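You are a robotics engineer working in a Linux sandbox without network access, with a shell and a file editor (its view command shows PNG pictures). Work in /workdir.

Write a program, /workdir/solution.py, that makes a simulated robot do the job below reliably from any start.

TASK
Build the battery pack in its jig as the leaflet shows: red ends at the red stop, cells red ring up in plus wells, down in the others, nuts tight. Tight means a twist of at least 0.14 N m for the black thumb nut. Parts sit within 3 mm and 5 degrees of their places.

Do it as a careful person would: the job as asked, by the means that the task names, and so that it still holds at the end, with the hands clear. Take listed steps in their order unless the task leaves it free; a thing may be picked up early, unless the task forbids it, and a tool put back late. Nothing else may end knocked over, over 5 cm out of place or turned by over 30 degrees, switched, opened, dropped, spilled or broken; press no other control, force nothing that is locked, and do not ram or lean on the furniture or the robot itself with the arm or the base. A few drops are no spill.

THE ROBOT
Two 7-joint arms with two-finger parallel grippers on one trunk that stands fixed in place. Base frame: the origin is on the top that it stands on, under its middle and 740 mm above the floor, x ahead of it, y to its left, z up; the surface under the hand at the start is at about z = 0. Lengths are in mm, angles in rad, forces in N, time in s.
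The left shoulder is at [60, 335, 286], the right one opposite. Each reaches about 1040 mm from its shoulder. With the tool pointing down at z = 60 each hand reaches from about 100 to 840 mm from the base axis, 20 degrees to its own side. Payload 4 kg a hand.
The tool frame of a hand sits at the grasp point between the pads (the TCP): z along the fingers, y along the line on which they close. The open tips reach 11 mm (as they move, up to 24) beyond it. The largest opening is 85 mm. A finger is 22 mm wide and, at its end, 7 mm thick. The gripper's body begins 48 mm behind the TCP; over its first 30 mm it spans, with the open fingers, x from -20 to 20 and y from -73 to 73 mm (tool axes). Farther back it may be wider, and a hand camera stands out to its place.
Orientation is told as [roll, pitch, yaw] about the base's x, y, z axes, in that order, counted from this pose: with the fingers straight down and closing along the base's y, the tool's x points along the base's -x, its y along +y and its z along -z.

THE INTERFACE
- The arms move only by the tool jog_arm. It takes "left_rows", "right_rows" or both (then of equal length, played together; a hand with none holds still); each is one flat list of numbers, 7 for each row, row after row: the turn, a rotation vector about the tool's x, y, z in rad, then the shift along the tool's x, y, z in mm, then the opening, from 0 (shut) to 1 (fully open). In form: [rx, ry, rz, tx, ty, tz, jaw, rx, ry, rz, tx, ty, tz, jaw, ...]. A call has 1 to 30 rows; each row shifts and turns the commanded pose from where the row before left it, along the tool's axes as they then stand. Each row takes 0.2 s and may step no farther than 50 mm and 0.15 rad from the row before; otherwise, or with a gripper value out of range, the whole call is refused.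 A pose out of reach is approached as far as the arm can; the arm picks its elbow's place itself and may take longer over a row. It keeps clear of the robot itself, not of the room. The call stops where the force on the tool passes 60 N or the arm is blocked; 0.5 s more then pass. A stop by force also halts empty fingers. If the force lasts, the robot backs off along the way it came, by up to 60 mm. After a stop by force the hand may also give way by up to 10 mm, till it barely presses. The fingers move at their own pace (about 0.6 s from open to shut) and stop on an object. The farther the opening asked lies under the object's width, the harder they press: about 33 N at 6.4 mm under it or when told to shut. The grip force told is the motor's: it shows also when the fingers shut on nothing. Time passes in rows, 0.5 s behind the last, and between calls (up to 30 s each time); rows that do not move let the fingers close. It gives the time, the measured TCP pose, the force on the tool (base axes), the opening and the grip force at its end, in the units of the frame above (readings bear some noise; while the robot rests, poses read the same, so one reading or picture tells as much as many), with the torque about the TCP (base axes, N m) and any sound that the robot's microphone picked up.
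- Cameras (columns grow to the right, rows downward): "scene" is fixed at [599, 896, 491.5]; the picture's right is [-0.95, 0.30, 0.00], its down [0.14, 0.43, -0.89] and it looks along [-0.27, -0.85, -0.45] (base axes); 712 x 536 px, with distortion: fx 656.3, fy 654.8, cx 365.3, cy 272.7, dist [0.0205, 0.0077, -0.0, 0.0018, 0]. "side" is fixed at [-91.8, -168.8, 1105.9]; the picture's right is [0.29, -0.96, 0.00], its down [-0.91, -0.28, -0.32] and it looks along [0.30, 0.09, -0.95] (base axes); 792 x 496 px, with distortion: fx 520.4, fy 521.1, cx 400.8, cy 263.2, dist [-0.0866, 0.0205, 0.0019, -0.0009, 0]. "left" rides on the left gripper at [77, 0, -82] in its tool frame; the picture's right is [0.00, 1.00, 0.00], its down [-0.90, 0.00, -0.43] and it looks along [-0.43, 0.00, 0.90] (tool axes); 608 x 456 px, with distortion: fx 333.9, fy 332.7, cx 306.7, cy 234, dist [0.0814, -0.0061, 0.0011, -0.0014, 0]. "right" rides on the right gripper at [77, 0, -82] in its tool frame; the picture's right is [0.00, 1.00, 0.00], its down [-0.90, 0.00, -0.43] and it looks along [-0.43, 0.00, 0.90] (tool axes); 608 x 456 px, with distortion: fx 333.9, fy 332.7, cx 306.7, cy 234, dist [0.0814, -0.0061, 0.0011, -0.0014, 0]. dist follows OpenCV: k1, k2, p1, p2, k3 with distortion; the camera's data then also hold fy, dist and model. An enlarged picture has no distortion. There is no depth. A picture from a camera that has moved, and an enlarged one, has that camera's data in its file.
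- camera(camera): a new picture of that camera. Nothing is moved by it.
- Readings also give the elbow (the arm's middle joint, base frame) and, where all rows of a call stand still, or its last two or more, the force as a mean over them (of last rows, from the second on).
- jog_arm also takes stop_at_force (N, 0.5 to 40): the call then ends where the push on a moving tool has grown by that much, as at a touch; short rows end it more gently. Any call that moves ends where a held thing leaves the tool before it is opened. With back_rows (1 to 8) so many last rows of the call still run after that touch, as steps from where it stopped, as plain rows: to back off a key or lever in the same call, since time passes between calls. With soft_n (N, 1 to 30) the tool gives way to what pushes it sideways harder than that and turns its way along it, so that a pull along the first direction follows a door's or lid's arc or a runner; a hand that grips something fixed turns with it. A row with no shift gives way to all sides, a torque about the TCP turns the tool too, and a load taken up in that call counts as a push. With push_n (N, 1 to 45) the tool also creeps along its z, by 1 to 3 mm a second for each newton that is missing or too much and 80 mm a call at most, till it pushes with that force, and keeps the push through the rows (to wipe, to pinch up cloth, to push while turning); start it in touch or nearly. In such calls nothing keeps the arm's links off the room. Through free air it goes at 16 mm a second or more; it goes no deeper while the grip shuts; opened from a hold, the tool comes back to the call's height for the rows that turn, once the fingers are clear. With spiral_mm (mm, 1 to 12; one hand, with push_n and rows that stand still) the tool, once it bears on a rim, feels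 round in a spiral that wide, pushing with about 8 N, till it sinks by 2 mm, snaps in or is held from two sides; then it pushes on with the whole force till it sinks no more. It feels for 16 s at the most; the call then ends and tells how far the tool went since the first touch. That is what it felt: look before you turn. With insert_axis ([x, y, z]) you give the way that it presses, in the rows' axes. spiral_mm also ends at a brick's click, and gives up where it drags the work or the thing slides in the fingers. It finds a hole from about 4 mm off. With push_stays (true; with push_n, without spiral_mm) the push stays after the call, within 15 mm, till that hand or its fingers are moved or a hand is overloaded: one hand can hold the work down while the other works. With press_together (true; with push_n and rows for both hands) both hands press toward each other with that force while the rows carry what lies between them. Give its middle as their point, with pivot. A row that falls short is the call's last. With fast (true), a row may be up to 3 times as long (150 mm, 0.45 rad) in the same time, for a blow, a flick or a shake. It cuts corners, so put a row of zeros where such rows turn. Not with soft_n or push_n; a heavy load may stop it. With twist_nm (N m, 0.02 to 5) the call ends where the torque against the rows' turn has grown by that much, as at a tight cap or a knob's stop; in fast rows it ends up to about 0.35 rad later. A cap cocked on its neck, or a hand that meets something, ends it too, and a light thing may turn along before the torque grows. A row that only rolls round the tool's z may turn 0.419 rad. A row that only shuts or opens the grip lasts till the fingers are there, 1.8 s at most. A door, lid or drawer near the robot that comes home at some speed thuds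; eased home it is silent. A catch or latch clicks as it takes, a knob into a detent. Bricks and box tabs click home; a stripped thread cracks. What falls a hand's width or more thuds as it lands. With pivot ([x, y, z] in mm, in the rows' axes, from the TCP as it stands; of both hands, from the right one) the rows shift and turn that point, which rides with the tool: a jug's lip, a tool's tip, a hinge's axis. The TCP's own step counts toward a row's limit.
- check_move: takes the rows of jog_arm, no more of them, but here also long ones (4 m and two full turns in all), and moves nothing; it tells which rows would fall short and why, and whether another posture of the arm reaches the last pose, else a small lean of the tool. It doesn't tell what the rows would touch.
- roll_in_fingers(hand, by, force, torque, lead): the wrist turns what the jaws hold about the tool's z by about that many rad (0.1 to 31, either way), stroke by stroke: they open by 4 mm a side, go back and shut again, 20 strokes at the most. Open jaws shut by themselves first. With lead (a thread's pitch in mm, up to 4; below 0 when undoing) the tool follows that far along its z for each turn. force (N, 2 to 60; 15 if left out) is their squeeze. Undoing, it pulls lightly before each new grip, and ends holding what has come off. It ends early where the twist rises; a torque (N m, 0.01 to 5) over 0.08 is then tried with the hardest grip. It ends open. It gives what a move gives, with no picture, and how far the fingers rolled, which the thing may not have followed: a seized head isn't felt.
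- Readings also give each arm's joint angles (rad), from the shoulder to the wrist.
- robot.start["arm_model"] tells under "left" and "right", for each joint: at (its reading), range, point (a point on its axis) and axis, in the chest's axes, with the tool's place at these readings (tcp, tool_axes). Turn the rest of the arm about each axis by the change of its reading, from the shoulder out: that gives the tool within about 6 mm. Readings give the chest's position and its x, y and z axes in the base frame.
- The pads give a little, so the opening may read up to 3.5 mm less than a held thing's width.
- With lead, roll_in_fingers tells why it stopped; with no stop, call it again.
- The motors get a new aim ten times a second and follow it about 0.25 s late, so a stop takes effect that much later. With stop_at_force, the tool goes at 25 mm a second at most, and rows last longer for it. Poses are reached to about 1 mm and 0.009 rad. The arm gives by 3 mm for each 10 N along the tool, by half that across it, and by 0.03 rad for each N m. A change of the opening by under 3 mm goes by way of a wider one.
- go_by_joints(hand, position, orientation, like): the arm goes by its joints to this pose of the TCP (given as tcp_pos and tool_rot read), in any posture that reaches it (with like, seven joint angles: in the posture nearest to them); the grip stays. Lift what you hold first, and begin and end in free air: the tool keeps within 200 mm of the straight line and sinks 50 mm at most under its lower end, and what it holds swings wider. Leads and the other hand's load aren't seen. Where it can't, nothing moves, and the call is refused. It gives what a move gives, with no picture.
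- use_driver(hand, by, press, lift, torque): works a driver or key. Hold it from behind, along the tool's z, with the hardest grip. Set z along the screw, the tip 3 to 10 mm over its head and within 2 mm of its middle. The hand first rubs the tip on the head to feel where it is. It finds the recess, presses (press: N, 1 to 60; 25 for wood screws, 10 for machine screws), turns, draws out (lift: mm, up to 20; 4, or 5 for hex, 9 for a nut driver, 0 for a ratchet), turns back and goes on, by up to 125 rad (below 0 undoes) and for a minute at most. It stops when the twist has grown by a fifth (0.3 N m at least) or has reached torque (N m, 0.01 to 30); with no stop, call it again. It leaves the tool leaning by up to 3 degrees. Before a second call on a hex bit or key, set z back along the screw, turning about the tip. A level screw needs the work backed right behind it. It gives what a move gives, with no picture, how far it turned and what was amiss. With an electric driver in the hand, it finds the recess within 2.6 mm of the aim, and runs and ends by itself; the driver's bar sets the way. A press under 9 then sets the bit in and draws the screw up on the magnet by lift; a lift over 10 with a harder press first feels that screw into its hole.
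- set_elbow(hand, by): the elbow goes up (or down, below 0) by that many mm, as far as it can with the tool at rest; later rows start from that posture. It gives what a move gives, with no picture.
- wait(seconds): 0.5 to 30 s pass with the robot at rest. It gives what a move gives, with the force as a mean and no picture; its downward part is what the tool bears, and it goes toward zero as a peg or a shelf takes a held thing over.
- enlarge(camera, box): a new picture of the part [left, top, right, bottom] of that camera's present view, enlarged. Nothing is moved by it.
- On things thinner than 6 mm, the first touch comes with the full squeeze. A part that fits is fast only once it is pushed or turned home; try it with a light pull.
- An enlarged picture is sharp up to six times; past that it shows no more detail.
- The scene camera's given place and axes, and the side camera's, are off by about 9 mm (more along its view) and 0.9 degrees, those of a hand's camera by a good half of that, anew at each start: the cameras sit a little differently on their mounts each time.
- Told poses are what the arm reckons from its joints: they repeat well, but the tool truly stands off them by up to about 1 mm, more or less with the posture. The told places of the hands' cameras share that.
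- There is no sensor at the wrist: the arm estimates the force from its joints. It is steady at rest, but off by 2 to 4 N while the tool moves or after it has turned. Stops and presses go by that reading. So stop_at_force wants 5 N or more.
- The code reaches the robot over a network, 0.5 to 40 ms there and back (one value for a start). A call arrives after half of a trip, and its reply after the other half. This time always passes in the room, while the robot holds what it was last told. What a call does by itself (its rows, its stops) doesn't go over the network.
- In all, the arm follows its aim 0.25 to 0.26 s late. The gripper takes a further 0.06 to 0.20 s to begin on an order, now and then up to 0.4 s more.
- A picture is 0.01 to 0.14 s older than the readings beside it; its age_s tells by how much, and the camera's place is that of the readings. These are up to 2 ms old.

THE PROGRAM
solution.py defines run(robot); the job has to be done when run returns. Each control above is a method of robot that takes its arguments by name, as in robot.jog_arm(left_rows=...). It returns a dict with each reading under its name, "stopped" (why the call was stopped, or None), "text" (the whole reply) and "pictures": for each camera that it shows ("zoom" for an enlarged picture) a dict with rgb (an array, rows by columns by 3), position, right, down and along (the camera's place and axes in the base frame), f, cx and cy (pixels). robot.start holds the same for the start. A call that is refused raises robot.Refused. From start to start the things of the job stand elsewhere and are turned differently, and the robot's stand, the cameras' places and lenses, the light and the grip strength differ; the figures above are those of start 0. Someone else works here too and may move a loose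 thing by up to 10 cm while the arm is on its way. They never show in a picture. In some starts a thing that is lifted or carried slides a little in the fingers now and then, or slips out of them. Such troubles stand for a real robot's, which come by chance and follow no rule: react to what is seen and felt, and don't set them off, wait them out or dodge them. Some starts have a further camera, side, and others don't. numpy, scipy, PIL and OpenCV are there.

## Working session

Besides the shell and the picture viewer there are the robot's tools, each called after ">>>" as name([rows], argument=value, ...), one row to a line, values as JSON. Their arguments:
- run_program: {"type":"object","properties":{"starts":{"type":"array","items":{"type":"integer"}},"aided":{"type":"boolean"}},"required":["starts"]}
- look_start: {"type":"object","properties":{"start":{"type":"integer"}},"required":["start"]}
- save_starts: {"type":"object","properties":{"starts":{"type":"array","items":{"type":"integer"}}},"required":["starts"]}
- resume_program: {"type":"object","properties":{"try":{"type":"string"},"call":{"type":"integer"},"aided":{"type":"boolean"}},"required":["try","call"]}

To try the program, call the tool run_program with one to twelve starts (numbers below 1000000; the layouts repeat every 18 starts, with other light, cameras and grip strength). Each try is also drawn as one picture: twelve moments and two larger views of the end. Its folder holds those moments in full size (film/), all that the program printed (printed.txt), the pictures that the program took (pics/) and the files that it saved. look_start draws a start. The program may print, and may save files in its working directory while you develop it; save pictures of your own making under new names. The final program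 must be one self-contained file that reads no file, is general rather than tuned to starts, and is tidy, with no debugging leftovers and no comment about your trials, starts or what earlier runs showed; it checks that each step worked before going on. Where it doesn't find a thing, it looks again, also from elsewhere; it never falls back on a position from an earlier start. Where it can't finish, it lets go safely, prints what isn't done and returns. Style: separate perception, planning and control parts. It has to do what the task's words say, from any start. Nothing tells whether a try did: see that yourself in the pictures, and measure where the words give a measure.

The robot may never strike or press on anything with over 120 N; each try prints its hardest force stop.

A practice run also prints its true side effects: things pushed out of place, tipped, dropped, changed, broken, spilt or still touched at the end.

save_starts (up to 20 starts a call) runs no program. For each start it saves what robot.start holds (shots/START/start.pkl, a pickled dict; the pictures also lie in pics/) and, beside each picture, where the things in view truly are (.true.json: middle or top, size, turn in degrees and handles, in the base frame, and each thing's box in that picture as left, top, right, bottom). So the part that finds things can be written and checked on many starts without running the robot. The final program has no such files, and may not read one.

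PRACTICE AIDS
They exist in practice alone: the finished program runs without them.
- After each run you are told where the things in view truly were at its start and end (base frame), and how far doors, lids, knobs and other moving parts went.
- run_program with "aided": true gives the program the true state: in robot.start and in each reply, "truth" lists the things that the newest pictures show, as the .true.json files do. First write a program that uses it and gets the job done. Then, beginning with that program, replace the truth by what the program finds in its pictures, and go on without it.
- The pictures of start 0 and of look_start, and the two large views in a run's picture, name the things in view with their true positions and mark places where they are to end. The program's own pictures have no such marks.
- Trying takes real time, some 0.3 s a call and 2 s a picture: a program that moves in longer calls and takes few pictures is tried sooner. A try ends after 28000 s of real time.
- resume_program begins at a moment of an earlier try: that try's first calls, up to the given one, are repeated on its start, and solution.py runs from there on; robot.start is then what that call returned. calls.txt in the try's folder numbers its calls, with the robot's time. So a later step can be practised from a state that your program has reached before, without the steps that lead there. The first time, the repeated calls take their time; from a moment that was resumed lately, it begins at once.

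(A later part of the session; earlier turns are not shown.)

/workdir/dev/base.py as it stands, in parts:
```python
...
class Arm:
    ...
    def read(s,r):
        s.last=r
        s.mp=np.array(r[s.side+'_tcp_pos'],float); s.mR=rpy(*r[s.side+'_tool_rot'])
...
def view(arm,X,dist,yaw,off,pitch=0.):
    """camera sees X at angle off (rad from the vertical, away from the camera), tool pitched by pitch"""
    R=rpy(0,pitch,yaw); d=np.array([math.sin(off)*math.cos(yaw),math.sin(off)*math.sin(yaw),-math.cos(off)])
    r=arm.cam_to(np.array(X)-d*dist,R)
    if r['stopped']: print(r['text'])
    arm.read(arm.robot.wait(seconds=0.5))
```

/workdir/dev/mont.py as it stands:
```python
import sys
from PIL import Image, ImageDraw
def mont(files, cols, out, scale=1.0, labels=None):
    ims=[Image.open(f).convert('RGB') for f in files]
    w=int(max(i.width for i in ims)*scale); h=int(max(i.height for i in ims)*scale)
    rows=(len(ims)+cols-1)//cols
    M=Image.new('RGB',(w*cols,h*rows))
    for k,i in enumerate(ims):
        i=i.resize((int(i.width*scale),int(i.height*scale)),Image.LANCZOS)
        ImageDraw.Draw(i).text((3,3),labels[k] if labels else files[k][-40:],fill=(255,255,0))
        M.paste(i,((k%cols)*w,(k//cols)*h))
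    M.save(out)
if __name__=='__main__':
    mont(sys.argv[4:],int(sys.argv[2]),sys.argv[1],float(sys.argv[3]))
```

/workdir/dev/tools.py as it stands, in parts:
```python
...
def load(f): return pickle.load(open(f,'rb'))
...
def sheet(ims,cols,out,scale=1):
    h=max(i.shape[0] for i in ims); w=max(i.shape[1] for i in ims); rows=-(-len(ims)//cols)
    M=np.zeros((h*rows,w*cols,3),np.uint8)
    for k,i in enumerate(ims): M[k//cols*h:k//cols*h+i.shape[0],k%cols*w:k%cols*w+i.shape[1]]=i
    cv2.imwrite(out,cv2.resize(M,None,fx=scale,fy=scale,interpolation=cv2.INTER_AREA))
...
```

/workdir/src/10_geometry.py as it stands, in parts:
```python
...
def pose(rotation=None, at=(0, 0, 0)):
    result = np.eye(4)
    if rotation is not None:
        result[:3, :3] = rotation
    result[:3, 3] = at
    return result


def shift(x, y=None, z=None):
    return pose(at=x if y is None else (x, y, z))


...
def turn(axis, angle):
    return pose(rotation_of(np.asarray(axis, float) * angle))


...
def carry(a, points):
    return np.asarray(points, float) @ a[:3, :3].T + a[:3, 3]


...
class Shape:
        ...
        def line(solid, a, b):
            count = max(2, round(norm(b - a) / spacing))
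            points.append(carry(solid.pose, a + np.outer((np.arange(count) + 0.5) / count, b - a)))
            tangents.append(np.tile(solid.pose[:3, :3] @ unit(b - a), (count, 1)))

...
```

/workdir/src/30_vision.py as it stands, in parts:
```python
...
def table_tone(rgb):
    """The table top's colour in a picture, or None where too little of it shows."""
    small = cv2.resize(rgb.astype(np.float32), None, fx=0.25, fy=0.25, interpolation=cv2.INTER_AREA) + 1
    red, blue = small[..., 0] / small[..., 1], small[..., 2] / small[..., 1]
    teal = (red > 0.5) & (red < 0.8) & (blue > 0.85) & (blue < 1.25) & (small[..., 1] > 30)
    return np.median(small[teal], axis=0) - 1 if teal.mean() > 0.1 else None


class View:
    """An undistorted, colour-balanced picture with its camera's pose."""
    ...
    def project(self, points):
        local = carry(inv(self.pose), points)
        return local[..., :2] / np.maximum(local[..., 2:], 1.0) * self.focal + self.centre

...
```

```bash
cd /workdir; cat dev/kin.py dev/base.py dev/m_fing.py dev/m_parts.py; cat solution.py
```

```text
def rodr(a,t):
    K=np.array([[0,-a[2],a[1]],[a[2],0,-a[0]],[-a[1],a[0],0]])
    return np.eye(3)+math.sin(t)*K+(1-math.cos(t))*K@K
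class Kin:
    def __init__(s,start,side):
        m=start['arm_model'][side]; c=np.array(start['chest position'])
        s.q0=np.array(m['at']); s.lim=np.array(m['range']); s.pt=np.array(m['point'])+c
        s.ax=np.array(m['axis']); s.ax/=np.linalg.norm(s.ax,axis=1)[:,None]
        s.tcp=np.array(m['tcp'])+c; s.R=Rot.from_matrix(np.array(m['tool_axes']).T).as_matrix()
    def fk(s,q):
        R=np.eye(3); t=np.zeros(3); P=[];A=[]
        for i in range(7):
            P.append(R@s.pt[i]+t); A.append(R@s.ax[i])
            Ri=rodr(s.ax[i],q[i]-s.q0[i]); t=t+R@(s.pt[i]-Ri@s.pt[i]); R=R@Ri
        return R@s.tcp+t,R@s.R,np.array(P),np.array(A)
    def ik(s,p,R,q):
        q=np.array(q,float)
        for it in range(100):
            pp,RR,P,A=s.fk(q); e=np.r_[(p-pp)/300,Rot.from_matrix(R@RR.T).as_rotvec(),-q[2]]
            if np.abs(e).max()<1e-5: return q
            J=np.vstack([np.cross(A,pp-P).T/300,A.T,np.eye(7)[2]])
            d=np.linalg.solve(J.T@J+1e-4*np.eye(7),J.T@e); q+=d*min(1,.3/np.abs(d).max())
        return None
def to_rpy(R): return [float(x) for x in Rot.from_matrix(R@R0).as_euler('xyz')]
import math, pickle, time, os
import numpy as np
import cv2
from scipy.spatial.transform import Rotation as Rot
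R0=np.diag([-1.,1,-1])
def rpy(r,p,y): return Rot.from_euler('xyz',[r,p,y]).as_matrix()@R0
class Arm:
    def __init__(s,robot,side):
        s.robot=robot; s.side=side; s.read(robot.start); s.p=s.mp.copy(); s.R=s.mR.copy(); s.jaw=1.0
    def read(s,r):
        s.last=r
        s.mp=np.array(r[s.side+'_tcp_pos'],float); s.mR=rpy(*r[s.side+'_tool_rot'])
    def rows(s,p,R,jaw,step=40,rstep=.14):
        rv=Rot.from_matrix(s.R.T@R).as_rotvec()
        n=max(1,int(math.ceil(max(np.linalg.norm(p-s.p)/step,np.linalg.norm(rv)/rstep))))
        out=[];Rc=s.R
        for k in range(n):
            out.append(list(rv/n)+list(Rc.T@((p-s.p)/n))+[jaw]); Rc=Rc@Rot.from_rotvec(rv/n).as_matrix()
        return out
    def go(s,p=None,R=None,jaw=None,step=40,rstep=.14,**kw):
        p=s.p if p is None else np.array(p,float); R=s.R if R is None else R; jaw=s.jaw if jaw is None else jaw
        rows=s.rows(p,R,jaw,step,rstep)
        for i in range(0,len(rows),30):
            r=s.robot.jog_arm(**{s.side+'_rows':[float(x) for row in rows[i:i+30] for x in row]},**kw)
            s.read(r)
            if r['stopped']: break
        s.p,s.R,s.jaw=p,R,jaw
        if r['stopped']: s.p,s.R=s.mp.copy(),s.mR.copy()
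        return r
    def cam_to(s,pos,R):
        return s.go(np.array(pos,float)-R@np.array([77,0,-82.]),R)
def save(p,name,rot=False):
    im=p['rgb'][:,:,::-1]
    cv2.imwrite(name+'.png',im[::-1,::-1] if rot else im)
    pickle.dump(p,open(name+'.pkl','wb'))
def proj(p,X):
    d=np.asarray(X,float)-p['position']; z=d@p['along']; x=d@p['right']/z; y=d@p['down']/z
    if 'dist' in p:
        k1,k2,p1,p2,k3=p['dist']; r2=x*x+y*y; g=1+k1*r2+k2*r2*r2
        x,y=x*g+2*p1*x*y+p2*(r2+2*x*x), y*g+p1*(r2+2*y*y)+2*p2*x*y
    return np.stack([p['f']*x+p['cx'],p.get('fy',p['f'])*y+p['cy']],-1)
def campic(arm):
    R=arm.mR
    return dict(position=arm.mp+R@[77,0,-82.],right=R@[0,1,0.],down=R@[-.9022,0,-.4313],along=R@[-.4313,0,.9022],f=333.9,cx=306.7,cy=234.)
def zoom(arm,X,width,name,rot=True):
    p=campic(arm); u,v=proj(p,X); d=(np.array(X)-p['position'])@p['along']; w=max(101,width*p['f']/d)/2; h=w*.75
    u=min(max(u,w),608-w); v=min(max(v,h),456-h)
    r=arm.robot.enlarge(camera=arm.side,box=[int(u-w),int(v-h),int(u+w),int(v+h)]); save(r['pictures']['zoom'],name,rot); return r
def view(arm,X,dist,yaw,off,pitch=0.):
    """camera sees X at angle off (rad from the vertical, away from the camera), tool pitched by pitch"""
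    R=rpy(0,pitch,yaw); d=np.array([math.sin(off)*math.cos(yaw),math.sin(off)*math.sin(yaw),-math.cos(off)])
    r=arm.cam_to(np.array(X)-d*dist,R)
    if r['stopped']: print(r['text'])
    arm.read(arm.robot.wait(seconds=0.5))
for f in ('src/10_geometry.py','src/30_vision.py','dev/tools.py'): exec(open(f).read())
M=load('tmp/mounts.pkl')
# nominal mount from data
R0=np.diag([-1.,1,-1]); acc=[]
for f in glob.glob('runs/005_start*/*_jig*_0.pkl'):
    p=load(f); r=p['reading']; s='left' if 'left_tcp_pos' in r else 'right'
    T=pose(Rotation.from_euler('xyz',r[s+'_tool_rot']).as_matrix()@R0,r[s+'_tcp_pos']); acc.append(inv(T)@pose(np.c_[p['right'],p['down'],p['along']],p['position']))
print(np.mean(acc,0).round(4).tolist(),np.std(acc,0).round(4).tolist())
a=math.atan2(-np.mean(acc,0)[0,2],np.mean(acc,0)[2,2]); print(a,math.degrees(a))
CAM=pose(np.array([[0,-math.cos(a),-math.sin(a)],[1,0,0],[0,-math.sin(a),math.cos(a)]]),(77,0,-82))
def make(d):
    s=[]
    for t in (1,-1):
        fr=shift(d['x0'],t*d['y0']+d['yo'],0)@turn(X,-t*d['sp']/1000)
        s+=placed(fr,[box(d['w'],(0,t*d['y1']),(d['z0'],d['z1']),DARK),box(d['w'],(t*d['y1'],t*d['y2']),(d['z0'],d['z1']),GREY),
            box(d['w2'],(0,t*d['y1']),(d['z1'],d['z2']),DARK),box(d['w2'],(t*d['y1'],t*d['y2']),(d['z1'],d['z2']),GREY),
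            box(d['w3'],(t*d['y2'],t*d['y3']),(d['z0'],d['z3']),DARK),box(d['w3'],(t*d['y4'],t*d['y2']),(d['z0']-1,d['z0']),DARK)])
    return Shape(s)
dims=dict(w=11,y0=42.6,yo=0,x0=0,sp=0,y1=1.4,y2=6.4,z0=-26.8,z1=7,z2=10.8,w2=8,w3=7,y3=13.4,z3=2,y4=1.4)
views=[]
for st in M:
    for side in ('left','right'):
        tone=table_tone(cv2.imread(f'runs/005_start{st}/pics/000_{side}.png')[:,:,::-1])
        for k in (0,6):
          for ab in 'ab':
            v=View(load(f'runs/005_start{st}/{side}_f{ab}{k}.pkl'),tone,None,f'{st}{side}{k}'); v.pose=CAM@M[st][side]; v.st=(st,side); views.append(v)
G=[[np.eye(4),np.array([.001]*3+[1e-6]*3),views]]
d,sh,t=fit_dims(make,dims,['w','y0','sp','y1','y2','z0','z2','w3','y3'],G,rounds=(2.5,1.5,.7,.4,.3,.2),wobble=(.3,.001))
for v in views[::4]: print(v.station,between(CAM@M[v.st[0]][v.st[1]],v.pose)*[1,1,1,1e3,1e3,1e3])
sheet([overlay(v,[Guess(sh,G[0][0],None)]) for v in views[::5][:6]],3,'tmp/m1.png')
for f in ('src/10_geometry.py','src/30_vision.py','dev/tools.py'): exec(open(f).read())
M=load('tmp/mounts.pkl')[0]
def views(side,*pats):
    tone=table_tone(cv2.imread(f'runs/005_start0/pics/000_{side}.png')[:,:,::-1]); out=[]
    for pat in pats:
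        for f in sorted(glob.glob('runs/'+pat+'.pkl')):
            p=load(f); out.append(View(p,tone,M[side],str(np.round(p['position']/3))))
    return out
def P(x,y,z,yaw,pitch=0): return shift(x,y,z)@turn(Z,math.radians(yaw))@turn(Y,math.radians(pitch))
SP=np.array([3,3,2,.05,.05,.05]); FL=np.array([3,3,.05,.0003,.0003,.05]); ims=[]
def go(name,make,dims,free,T,sp,vs,n=3,rounds=(3,1.5,.7,.4,.3)):
    if len(sys.argv)>1 and name not in sys.argv: return
    G=[[T,sp,vs]]; print(name,len(vs)); d,sh,t=fit_dims(make,dims,free or list(dims),G,rounds=rounds,wobble=(.2,.0007)); print('  ',G[0][0][:3,3],np.degrees(Rotation.from_matrix(G[0][0][:3,:3]).as_euler('ZYX')))
    for v in vs[::max(1,len(vs)//n)][:n]: ims.append(overlay(v,[Guess(sh,G[0][0],None)]))
def case(d):
    s=[box((-93,d['r']),d['W'],(0,d['H']),DARK),box((d['r'],93),d['W'],(d['b'],d['H']),RED),box((d['r'],93),d['W'],(0,d['b']),DARK)]
    for k in range(6):
        x=(2.5-k)*d['p']; s.append(spot((x,0,d['H']),Z,d['wr'],OTHER))
        for t in (1,-1): s.append(spot((x,t*d['W'],d['lz']),t*Y,d['lr'],WHITE if k%2 else RED))
    for t in (1,-1): s+=[peg(t*d['px'],0,(d['H'],d['sh']),d['sr'],OTHER),peg(t*d['px'],0,(d['sh'],d['t0']),d['pr'],OTHER),peg(t*d['px'],0,(d['t0'],d['t1']),d['tr'],WHITE)]
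    return Shape(s)
go('case',case,dict(r=77,W=16,H=35,b=3,p=24.5,wr=11,lz=23,lr=8,px=85,sh=57,sr=3.7,pr=2.1,t0=94,t1=107,tr=2.3),None,P(502,-379,4,-161,-2.7),SP,views('right','003_start0/case*'),6)
def board(d):
    h=d['t']; s=[box(93,d['W'],(0,h),GREEN),peg(d['px'],0,(h,d['H']),d['br'],RED),peg(-d['px'],0,(h,d['H']),d['br'],DARK),patch((d['a'],d['b']),d['c'],h,RED),box(d['cx'],(d['cy0'],d['cy1']),(h,d['ch']),WHITE),spot((d['px'],0,d['H']),Z,d['hr'],OTHER),spot((-d['px'],0,d['H']),Z,d['hr'],OTHER)]
    return Shape(s)
go('board',board,dict(t=1.6,W=16,px=85,H=8.6,br=7.5,a=66,b=76,c=11,cx=11,cy0=-15,cy1=-7,ch=7,hr=2.5),None,P(291,-301,18,78),FL,views('right','003_start0/board*','005_start0/misc4'))
def cover(d):
    return Shape([box(93,d['W'],(17,20),BLUE),box(93,(d['W']-2.5,d['W']),(0,17),BLUE),box(93,(-d['W'],2.5-d['W']),(0,17),BLUE),patch(d['lx'],d['ly'],20,WHITE),spot((d['px'],0,20),Z,d['hr'],OTHER),spot((-d['px'],0,20),Z,d['hr'],OTHER)])
go('cover',cover,dict(W=19.5,lx=51,ly=13.5,px=85,hr=2.5),None,P(148,-220,4,174,2.4),SP,views('right','003_start0/cover*','005_start0/misc5'))
def frame(d):
    return Shape([box(93,d['W'],(0,d['H']),WHITE)]+[spot((t*d['px'],0,d['H']),Z,d['hr'],OTHER) for t in(1,-1)]+[patch((k*d['p']-d['a'],k*d['p']+d['a']),d['b'],d['H'],OTHER) for k in(-1,0,1)])
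go('frame',frame,dict(W=16,H=19,px=85,hr=2.5,p=49,a=20.5,b=7.5),None,P(473,-58,0,77),FL,views('right','003_start0/frame*','003_start0/jig0','002_start0/z3','002_start0/z6','002_start0/z7'))
def link(d): return Shape([box(d['L'],d['W'],(0,d['t']),COPPER),box(d['l'],d['w'],(d['t'],d['H']),ORANGE)])
go('link',link,dict(L=20,W=7,t=2,l=17.5,w=5.7,H=14),None,P(329,411,0,-28),FL,views('left','003_start0/link0','003_start0/link1'),2)
def nut(d): return Shape([peg(0,0,(0,11),d['r'],DARK),spot((0,0,11),Z,d['hr'],OTHER)])
go('nut',nut,dict(r=10,hr=2.2),None,P(192,28,0,0),FL,views('right','005_start0/misc0','005_start0/misc1'),2)
def cell(d): return Shape([peg(0,0,(0,d['a']),d['r'],MINT),peg(0,0,(d['a'],d['H']),d['r2'],RED),peg(0,0,(d['H'],d['H']+.5),d['hr'],WHITE)])
go('cell',cell,dict(r=10.5,r2=10.5,a=57,H=70,hr=4),None,P(489,116,0,0),FL,views('right','002_start0/z10','005_start0/right_fb0','003_start0/jig0'),2)
sheet(ims[:9],3,'tmp/m1.png')
if ims[9:]: sheet(ims[9:],4,'tmp/m2.png',.8)
import math, pickle, time, os
import numpy as np
import cv2
from scipy.spatial.transform import Rotation as Rot
R0=np.diag([-1.,1,-1])
def rpy(r,p,y): return Rot.from_euler('xyz',[r,p,y]).as_matrix()@R0
class Arm:
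    def __init__(s,robot,side):
        s.robot=robot; s.side=side; s.read(robot.start); s.p=s.mp.copy(); s.R=s.mR.copy(); s.jaw=1.0
    def read(s,r):
        s.last=r
        s.mp=np.array(r[s.side+'_tcp_pos'],float); s.mR=rpy(*r[s.side+'_tool_rot'])
    def rows(s,p,R,jaw,step=40,rstep=.14):
        rv=Rot.from_matrix(s.R.T@R).as_rotvec()
        n=max(1,int(math.ceil(max(np.linalg.norm(p-s.p)/step,np.linalg.norm(rv)/rstep))))
        out=[];Rc=s.R
        for k in range(n):
            out.append(list(rv/n)+list(Rc.T@((p-s.p)/n))+[jaw]); Rc=Rc@Rot.from_rotvec(rv/n).as_matrix()
        return out
    def go(s,p=None,R=None,jaw=None,step=40,rstep=.14,**kw):
        p=s.p if p is None else np.array(p,float); R=s.R if R is None else R; jaw=s.jaw if jaw is None else jaw
        rows=s.rows(p,R,jaw,step,rstep)
        for i in range(0,len(rows),30):
            r=s.robot.jog_arm(**{s.side+'_rows':[float(x) for row in rows[i:i+30] for x in row]},**kw)
            s.read(r)
            if r['stopped']: break
        s.p,s.R,s.jaw=p,R,jaw
        if r['stopped']: s.p,s.R=s.mp.copy(),s.mR.copy()
        return r
    def cam_to(s,pos,R):
        return s.go(np.array(pos,float)-R@np.array([77,0,-82.]),R)
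def save(p,name,rot=False):
    im=p['rgb'][:,:,::-1]
    cv2.imwrite(name+'.png',im[::-1,::-1] if rot else im)
    pickle.dump(p,open(name+'.pkl','wb'))
def proj(p,X):
    d=np.asarray(X,float)-p['position']; z=d@p['along']; x=d@p['right']/z; y=d@p['down']/z
    if 'dist' in p:
        k1,k2,p1,p2,k3=p['dist']; r2=x*x+y*y; g=1+k1*r2+k2*r2*r2
        x,y=x*g+2*p1*x*y+p2*(r2+2*x*x), y*g+p1*(r2+2*y*y)+2*p2*x*y
    return np.stack([p['f']*x+p['cx'],p.get('fy',p['f'])*y+p['cy']],-1)
def campic(arm):
    R=arm.mR
    return dict(position=arm.mp+R@[77,0,-82.],right=R@[0,1,0.],down=R@[-.9022,0,-.4313],along=R@[-.4313,0,.9022],f=333.9,cx=306.7,cy=234.)
def zoom(arm,X,width,name,rot=True):
    p=campic(arm); u,v=proj(p,X); d=(np.array(X)-p['position'])@p['along']; w=max(101,width*p['f']/d)/2; h=w*.75
    u=min(max(u,w),608-w); v=min(max(v,h),456-h)
    r=arm.robot.enlarge(camera=arm.side,box=[int(u-w),int(v-h),int(u+w),int(v+h)]); save(r['pictures']['zoom'],name,rot); return r
def view(arm,X,dist,yaw,off,pitch=0.):
    """camera sees X at angle off (rad from the vertical, away from the camera), tool pitched by pitch"""
    R=rpy(0,pitch,yaw); d=np.array([math.sin(off)*math.cos(yaw),math.sin(off)*math.sin(yaw),-math.cos(off)])
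    r=arm.cam_to(np.array(X)-d*dist,R)
    if r['stopped']: print(r['text'])
    arm.read(arm.robot.wait(seconds=0.5))
def rodr(a,t):
    K=np.array([[0,-a[2],a[1]],[a[2],0,-a[0]],[-a[1],a[0],0]])
    return np.eye(3)+math.sin(t)*K+(1-math.cos(t))*K@K
class Kin:
    def __init__(s,start,side):
        m=start['arm_model'][side]; c=np.array(start['chest position'])
        s.q0=np.array(m['at']); s.lim=np.array(m['range']); s.pt=np.array(m['point'])+c
        s.ax=np.array(m['axis']); s.ax/=np.linalg.norm(s.ax,axis=1)[:,None]
        s.tcp=np.array(m['tcp'])+c; s.R=Rot.from_matrix(np.array(m['tool_axes']).T).as_matrix()
    def fk(s,q):
        R=np.eye(3); t=np.zeros(3); P=[];A=[]
        for i in range(7):
            P.append(R@s.pt[i]+t); A.append(R@s.ax[i])
            Ri=rodr(s.ax[i],q[i]-s.q0[i]); t=t+R@(s.pt[i]-Ri@s.pt[i]); R=R@Ri
        return R@s.tcp+t,R@s.R,np.array(P),np.array(A)
    def ik(s,p,R,q):
        q=np.array(q,float)
        for it in range(100):
            pp,RR,P,A=s.fk(q); e=np.r_[(p-pp)/300,Rot.from_matrix(R@RR.T).as_rotvec(),-q[2]]
            if np.abs(e).max()<1e-5: return q
            J=np.vstack([np.cross(A,pp-P).T/300,A.T,np.eye(7)[2]])
            d=np.linalg.solve(J.T@J+1e-4*np.eye(7),J.T@e); q+=d*min(1,.3/np.abs(d).max())
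        return None
def to_rpy(R): return [float(x) for x in Rot.from_matrix(R@R0).as_euler('xyz')]
np.set_printoptions(precision=3,suppress=True,linewidth=150)
def run(robot):
    A={s:Arm(robot,s) for s in ('left','right')}; K={s:Kin(robot.start,s) for s in A}
    def gj(side,p,Rm,jaw=None):
        a=A[side]; k=K[side]; p=np.array(p,float); w=p-Rm[:,2]*310-k.pt[1]; sg=-1 if side=='left' else 1
        best=None
        for q5 in (0,1.5,-1.5):
            q=k.ik(p,Rm,[sg*math.atan2(w[1],w[0]),.5,0,1.5,q5,1,0])
            if q is None: continue
            q=(q+np.pi)%(2*np.pi)-np.pi
            if best is None or abs(q[4])<abs(best[4])-.01: best=q
        try: r=robot.go_by_joints(hand=side,position=[float(x) for x in p],orientation=to_rpy(Rm),like=[float(x) for x in best])
        except robot.Refused as e: print('REFUSED',side,p,e); return False
        a.read(r); a.p=p; a.R=Rm
        if jaw is not None: a.go(jaw=jaw)
        a.read(robot.wait(seconds=.5)); return True
    def vw(side,X,dist,yaw,off,pitch=0.,roll=0.):
        R=rpy(roll,pitch,yaw); d=rpy(roll,-off,yaw)[:,2]
        return gj(side,np.array(X)-d*dist-R@[77,0,-82.],R)
    def box(side,b,name):
        p=robot.enlarge(camera=side,box=b)['pictures']['zoom']; p['reading']={k:v for k,v in A[side].last.items() if k.startswith(side+'_')}; save(p,name)
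    def fingers(side,tag):
        box(side,[0,290,221,456],f'{side}_fa{tag}'); box(side,[387,290,608,456],f'{side}_fb{tag}')
    X=np.array([355,-25,10.])
    park={'left':([380,420,320],rpy(0,0,.6)),'right':([380,-420,320],rpy(0,0,-.6))}
    for side,other,sg in (('left','right',1),('right','left',-1)):
        gj(other,*park[other])
        for k,(yaw,off,pitch,roll,dist) in enumerate([(0,.2,0,0,280),(0,.6,-.35,0,330),(.5,.2,0,0,330),(1.57,.15,0,0,340),(1.57,.5,-.3,0,360),(2.6,.2,0,0,330),(3.14,.2,0,0,280),(3.14,.1,0,.35,320)]):
            if not vw(side,X,dist,yaw*sg,off,pitch,roll): continue
            for j,s in enumerate((-1,1)):
                p=campic(A[side]); Y=X+[0,s*95,0]; u,v=proj(p,Y); w=90*334/dist; h=w*.75; u=min(max(u,w),608-w); v=min(max(v,h),456-h)
                box(side,[int(u-w),int(v-h),int(u+w),int(v+h)],f'{side}_jig{k}_{j}')
            if k in (0,3,6): fingers(side,k)
        A[side].go(jaw=0); A[side].read(robot.wait(seconds=.5)); box(side,[200,280,421,446],f'{side}_shut'); A[side].go(jaw=1)
    if abs(robot.start['pictures']['scene']['f']-656.3)>.05: return
    gj('right',*park['right'])
    # one hand seen by the other
    Rh=rpy(0,-1.25,1.57); gj('right',np.array([380,-150,330])-Rh@[77,0,-82.],Rh)
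    for k,(yaw,jaw) in enumerate([(1.57,1),(1.57,.45),(1.57,0),(3.14,0)]):
        gj('left',[380,250,200],rpy(0,0,yaw),jaw); box('right',[150,60,460,292],f'hand{k}'); box('right',[230,20,390,140],f'handz{k}'); print(k,A['left'].mp,A['left'].last['left_tool_rot'],A['left'].last['left_gripper_width'])
    gj('left',*park['left'],1); gj('right',*park['right'])
    for k,(X,dist,yaw,off,pitch,w) in enumerate([([192,28,6],230,2.3,.1,0,50),([192,28,6],260,2.3,.9,-.6,50),([0,0,100],420,2.6,.9,-.6,420),([60,335,120],600,2.0,1.0,-.6,420),([291,-301,15],330,2.9,1.15,-.8,230),([148,-220,10],400,3.04,1.0,-.7,100)]):
        if vw('right',X,dist,yaw,off,pitch): zoom(A['right'],X,w,f'misc{k}')
    gj('right',*park['right'])
    for k,(X,dist,yaw,off,pitch,w) in enumerate([([360,270,10],380,1.57,.1,0,420),([440,280,10],300,.9,.7,-.4,220),([690,560,40],420,.6,.7,-.4,250),([665,-18,133],620,-1.0,1.15,-.7,500)]):
        if vw('left',X,dist,yaw,off,pitch): zoom(A['left'],X,w,f'miscl{k}')
```

View /workdir/start0/pics/000_scene.png

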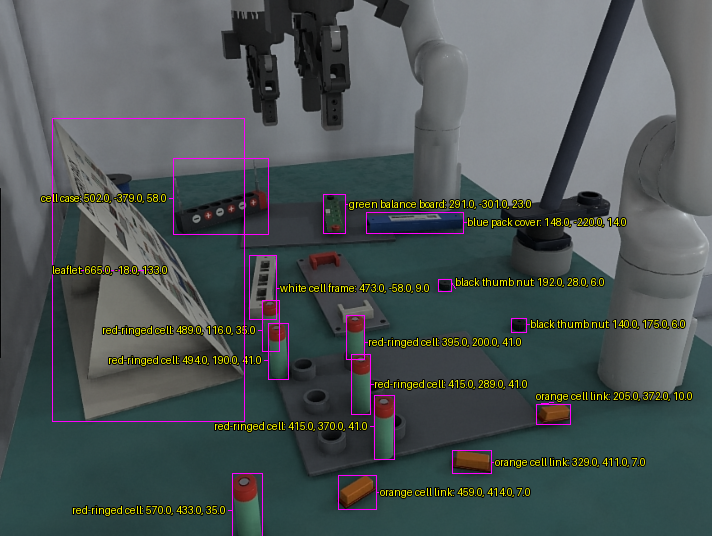

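View /workdir/start0/pics/000_side.png

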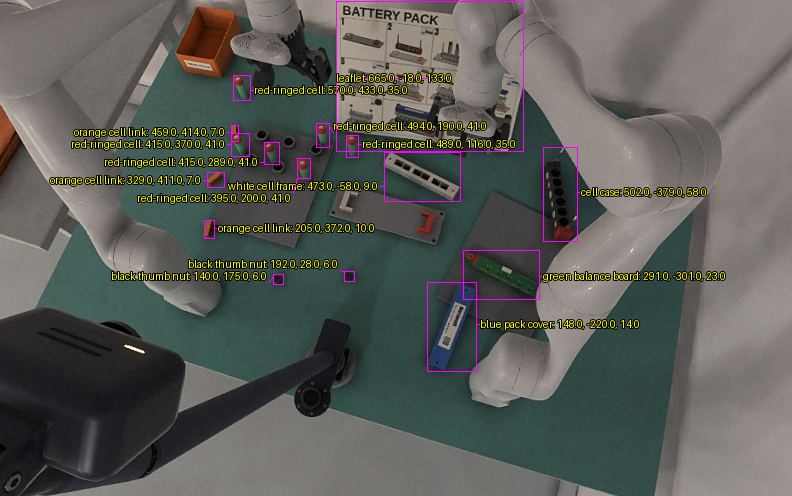

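```bash
cd /workdir; python3 dev/mont.py tmp/m1.png 3 1 runs/005_start0/misc{2,3,4}.png runs/005_start0/miscl{0,1,2,3}.png runs/005_start0/misc5.png runs/005_start0/misc1.png; python3 dev/mont.py tmp/m2.png 4 0.8 runs/005_start0/hand{0,1,2,3}.png runs/005_start0/handz{0,1,2,3}.png; cat shots/0/pics/000_side.true.json | head -c 1500
```

```text
{"time_s": 0.0, "things": [{"name": "cell case", "centre": [502.0, -379.0, 58.0], "size": [186.0, 32.0, 108.0], "yaw": -161.0, "tilt": 3, "foot_top_z": [0.0, 116.0], "box": [543, 147, 577, 241]}, {"name": "white cell frame", "centre": [473.0, -58.0, 9.0], "size": [186.0, 32.0, 19.0], "yaw": 77.0, "tilt": 0, "foot_top_z": [0.0, 19.0], "box": [384, 152, 460, 201]}, {"name": "green balance board", "centre": [291.0, -301.0, 23.0], "size": [186.0, 32.0, 9.0], "yaw": 78.0, "tilt": 0, "foot_top_z": [18.0, 27.0], "box": [463, 250, 539, 299]}, {"name": "blue pack cover", "centre": [148.0, -220.0, 14.0], "size": [186.0, 39.0, 20.0], "yaw": 174.0, "tilt": 2, "foot_top_z": [0.0, 28.0], "box": [427, 282, 476, 371]}, {"name": "red-ringed cell", "centre": [415.0, 370.0, 41.0], "size": [21.0, 21.0, 70.0], "yaw": -109.0, "tilt": 0, "foot_top_z": [6.0, 77.0], "box": [231, 133, 249, 156]}, {"name": "red-ringed cell", "centre": [415.0, 289.0, 41.0], "size": [21.0, 21.0, 70.0], "yaw": 49.0, "tilt": 0, "foot_top_z": [6.0, 77.0], "box": [264, 142, 279, 164]}, {"name": "red-ringed cell", "centre": [395.0, 200.0, 41.0], "size": [21.0, 21.0, 70.0], "yaw": -90.0, "tilt": 0, "foot_top_z": [6.0, 77.0], "box": [297, 158, 310, 178]}, {"name": "red-ringed cell", "centre": [570.0, 433.0, 35.0], "size": [21.0, 21.0, 70.0], "yaw": -140.0, "tilt": 0, "foot_top_z": [0.0, 71.0], "box": [233, 75, 250, 100]}, {"name": "red-ringed cell", "centre": [489.0, 116.0, 35.0], "size":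 [21.0, 21.0, 70.0], "yaw": 41.0, "tilt"
```

View /workdir/tmp/m1.png

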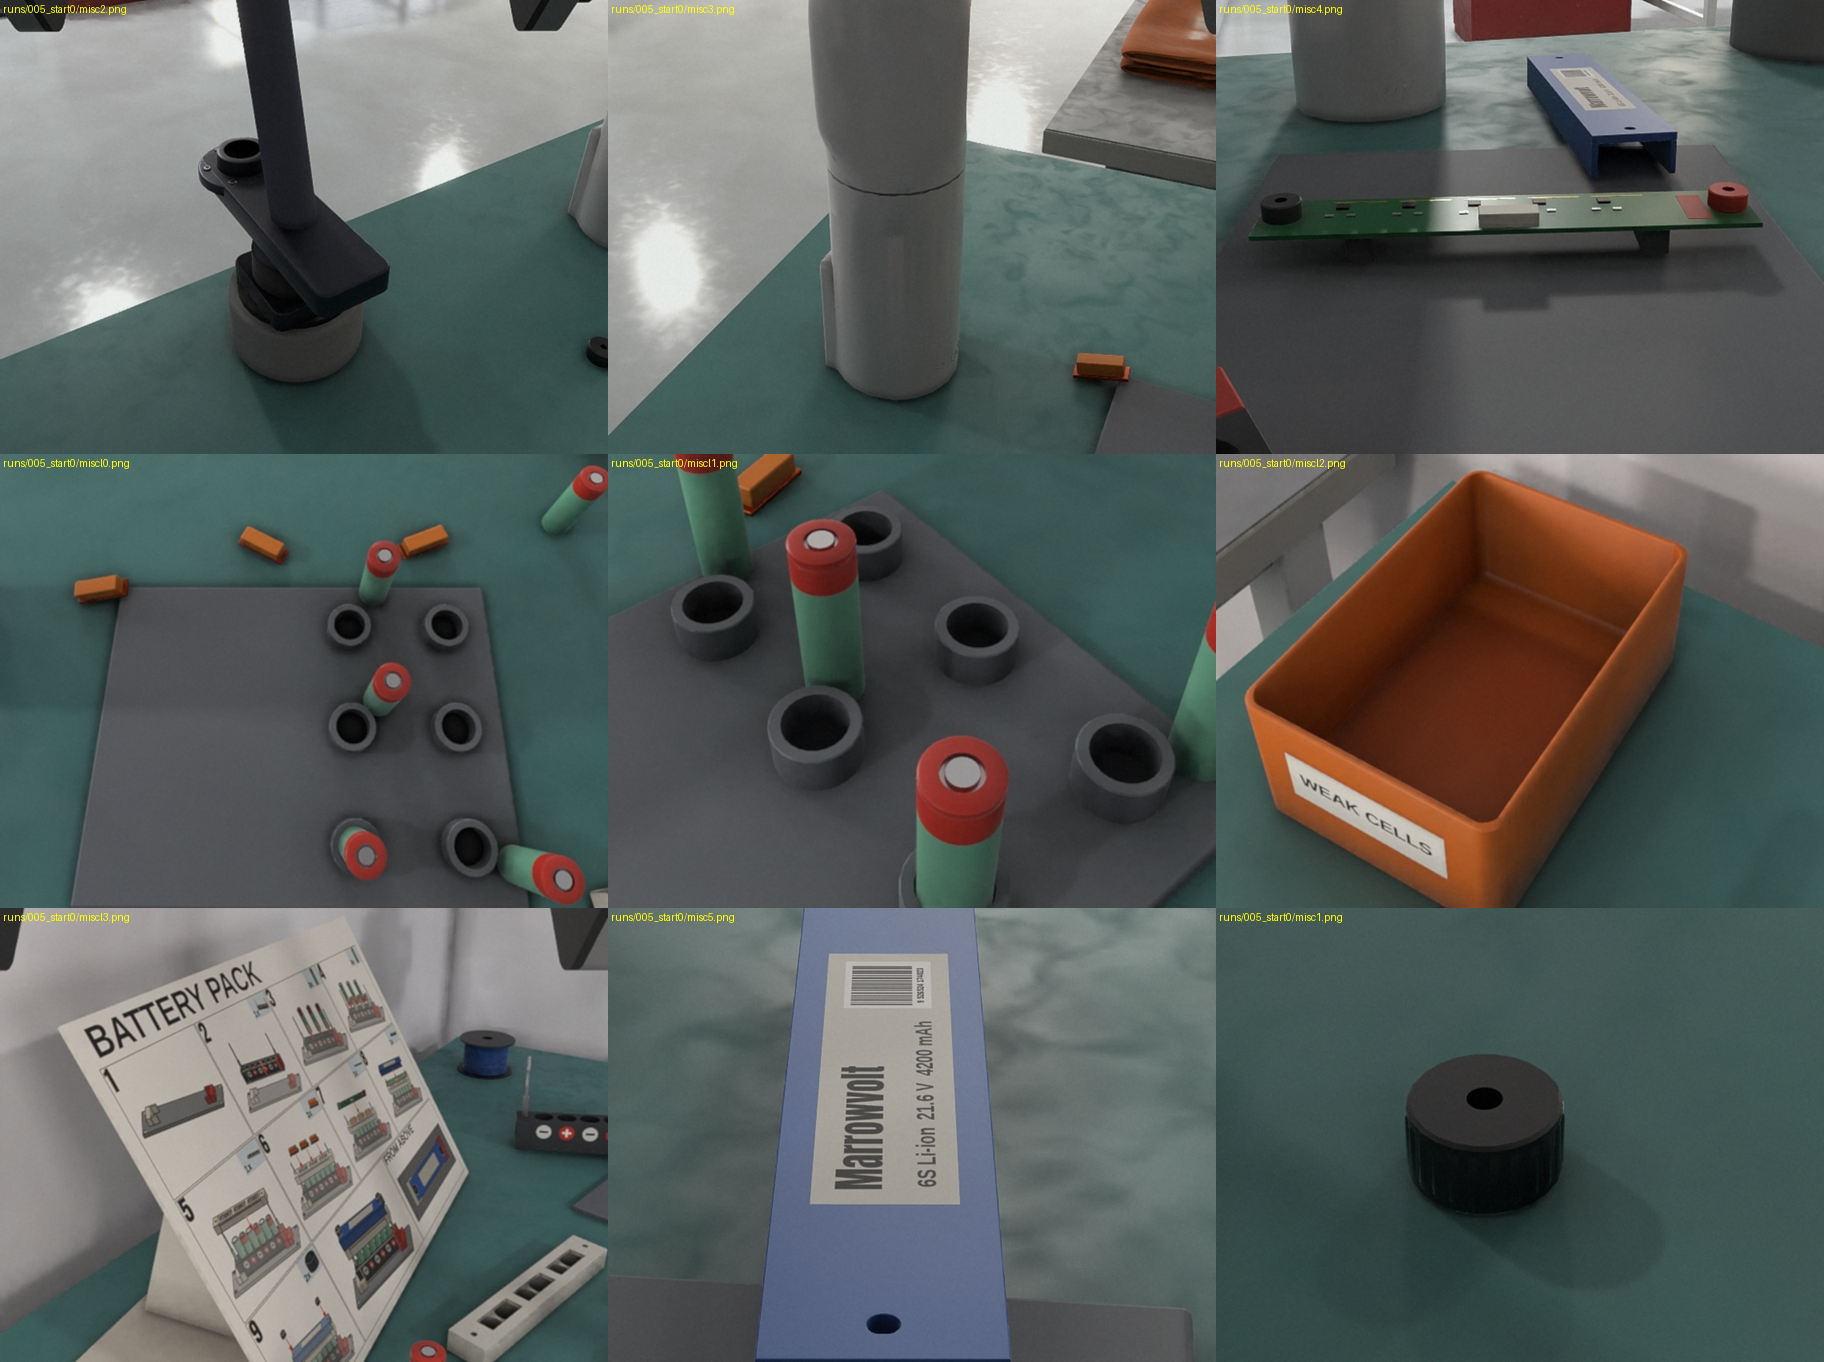

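View /workdir/tmp/m2.png

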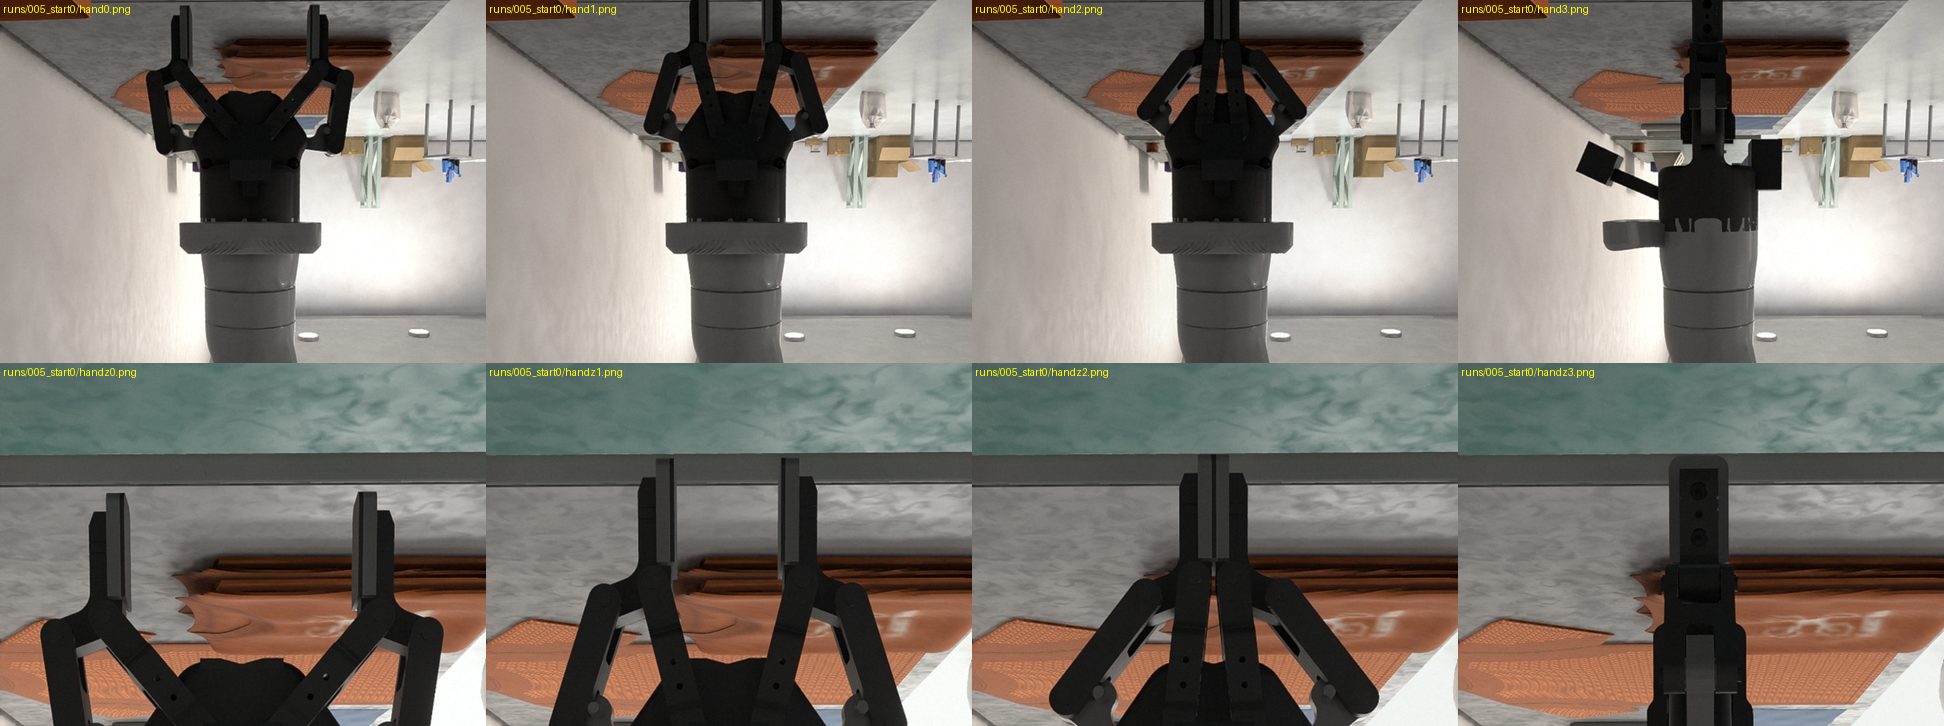

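```bash
cd /workdir; cat >> dev/tools.py <<'E'
def ortho(view,frame,xs,ys,res=4,grid=10,gamma=.55):
    gx,gy=np.meshgrid(np.arange(xs[0],xs[1],1/res),np.arange(ys[1],ys[0],-1/res))
    px=view.project(carry(frame,np.stack([gx,gy,0*gx],-1))).astype(np.float32)
    im=cv2.remap(view.rgb,px,None,cv2.INTER_CUBIC); im=(255*(im.clip(0,255)/255)**gamma).astype(np.uint8)[:,:,::-1].copy(); o=im.copy()
    for x in range(int(math.ceil(xs[0]/grid))*grid,int(xs[1]),grid):
        u=int((x-xs[0])*res); cv2.line(o,(u,0),(u,im.shape[0]),(0,255,255),1)
    for y in range(int(math.ceil(ys[0]/grid))*grid,int(ys[1]),grid):
        v=int((ys[1]-y)*res); cv2.line(o,(0,v),(im.shape[1],v),(0,255,255),1)
    im=cv2.addWeighted(im,.75,o,.25,0)
    for x in range(int(math.ceil(xs[0]/grid/2))*grid*2,int(xs[1]),grid*2): cv2.putText(im,str(x),(int((x-xs[0])*res)-8,12),0,.35,(0,0,255),1)
    for y in range(int(math.ceil(ys[0]/grid))*grid,int(ys[1]),grid): cv2.putText(im,str(y),(0,int((ys[1]-y)*res)+3),0,.35,(0,0,255),1)
    return im
E
cat > tmp/t.py <<'E'
for f in ('src/10_geometry.py','src/30_vision.py','dev/tools.py'): exec(open(f).read())
M=load('tmp/mounts.pkl')[0]
tone=table_tone(cv2.imread(f'runs/005_start0/pics/000_right.png')[:,:,::-1])
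R0=np.diag([-1.,1,-1]); ims=[]
for k,yaw in enumerate((1.57,1.57,1.57,3.14)):
    v=View(load(f'runs/005_start0/hand{k}.pkl'),tone,M['right']); T=shift(380,250,200)@turn(Z,yaw)@pose(R0)
    fr=T@pose(np.c_[Y,Z,X]) if k<3 else T@pose(np.c_[X,Z,-Y])
    ims.append(ortho(v,fr,(-90,90) if k<3 else (-70,110),(-200,30),2.7))
sheet(ims,4,'tmp/m1.png')
E
OMP_NUM_THREADS=1 python3 tmp/t.py; python3 - <<'E'
import json,glob
for n in (0,5,6):
  T={}
  for f in glob.glob(f'/workdir/shots/{n}/pics/*.true.json'):
    for t in json.load(open(f))['things']: T[(t['name'],tuple(t['centre']))]=t
  for t in T.values():
    if not any(w in t['name'] for w in ('red-ringed','link','nut')): print(n,{k:v for k,v in t.items() if k!='box'})
E
```

```text
0 {'name': 'cell case', 'centre': [502.0, -379.0, 58.0], 'size': [186.0, 32.0, 108.0], 'yaw': -161.0, 'tilt': 3, 'foot_top_z': [0.0, 116.0]}
0 {'name': 'white cell frame', 'centre': [473.0, -58.0, 9.0], 'size': [186.0, 32.0, 19.0], 'yaw': 77.0, 'tilt': 0, 'foot_top_z': [0.0, 19.0]}
0 {'name': 'green balance board', 'centre': [291.0, -301.0, 23.0], 'size': [186.0, 32.0, 9.0], 'yaw': 78.0, 'tilt': 0, 'foot_top_z': [18.0, 27.0]}
0 {'name': 'blue pack cover', 'centre': [148.0, -220.0, 14.0], 'size': [186.0, 39.0, 20.0], 'yaw': 174.0, 'tilt': 2, 'foot_top_z': [0.0, 28.0]}
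0 {'name': 'leaflet', 'centre': [665.0, -18.0, 133.0], 'size': [420.0, 193.0, 265.0], 'yaw': -81.0, 'tilt': 0, 'foot_top_z': [0.0, 265.0]}
5 {'name': 'cell case', 'centre': [832.0, 208.0, 59.0], 'size': [186.0, 32.0, 108.0], 'yaw': 37.0, 'tilt': 4, 'foot_top_z': [0.0, 118.0]}
5 {'name': 'white cell frame', 'centre': [795.0, 83.0, 15.0], 'size': [186.0, 32.0, 19.0], 'yaw': -5.0, 'tilt': 0, 'foot_top_z': [6.0, 25.0]}
5 {'name': 'green balance board', 'centre': [789.0, 11.0, 23.0], 'size': [186.0, 32.0, 9.0], 'yaw': 175.0, 'tilt': 0, 'foot_top_z': [18.0, 27.0]}
5 {'name': 'blue pack cover', 'centre': [548.0, -97.0, 10.0], 'size': [186.0, 39.0, 20.0], 'yaw': 175.0, 'tilt': 0, 'foot_top_z': [0.0, 20.0]}
5 {'name': 'leaflet', 'centre': [503.0, 343.0, 133.0], 'size': [420.0, 193.0, 265.0], 'yaw': 9.0, 'tilt': 0, 'foot_top_z': [0.0, 265.0]}
6 {'name': 'cell case', 'centre': [685.0, -435.0, 59.0], 'size': [186.0, 32.0, 108.0], 'yaw': -105.0, 'tilt': 4, 'foot_top_z': [0.0, 119.0]}
6 {'name': 'white cell frame', 'centre': [445.0, -217.0, 17.0], 'size': [186.0, 32.0, 19.0], 'yaw': -131.0, 'tilt': 0, 'foot_top_z': [8.0, 27.0]}
6 {'name': 'green balance board', 'centre': [491.0, -478.0, 23.0], 'size': [186.0, 32.0, 9.0], 'yaw': 117.0, 'tilt': 0, 'foot_top_z': [18.0, 27.0]}
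6 {'name': 'blue pack cover', 'centre': [429.0, -607.0, 13.0], 'size': [186.0, 39.0, 20.0], 'yaw': -63.0, 'tilt': 9, 'foot_top_z': [0.0, 26.0]}
6 {'name': 'leaflet', 'centre': [642.0, 12.0, 133.0], 'size': [420.0, 193.0, 265.0], 'yaw': -44.0, 'tilt': 0, 'foot_top_z': [0.0, 265.0]}
```

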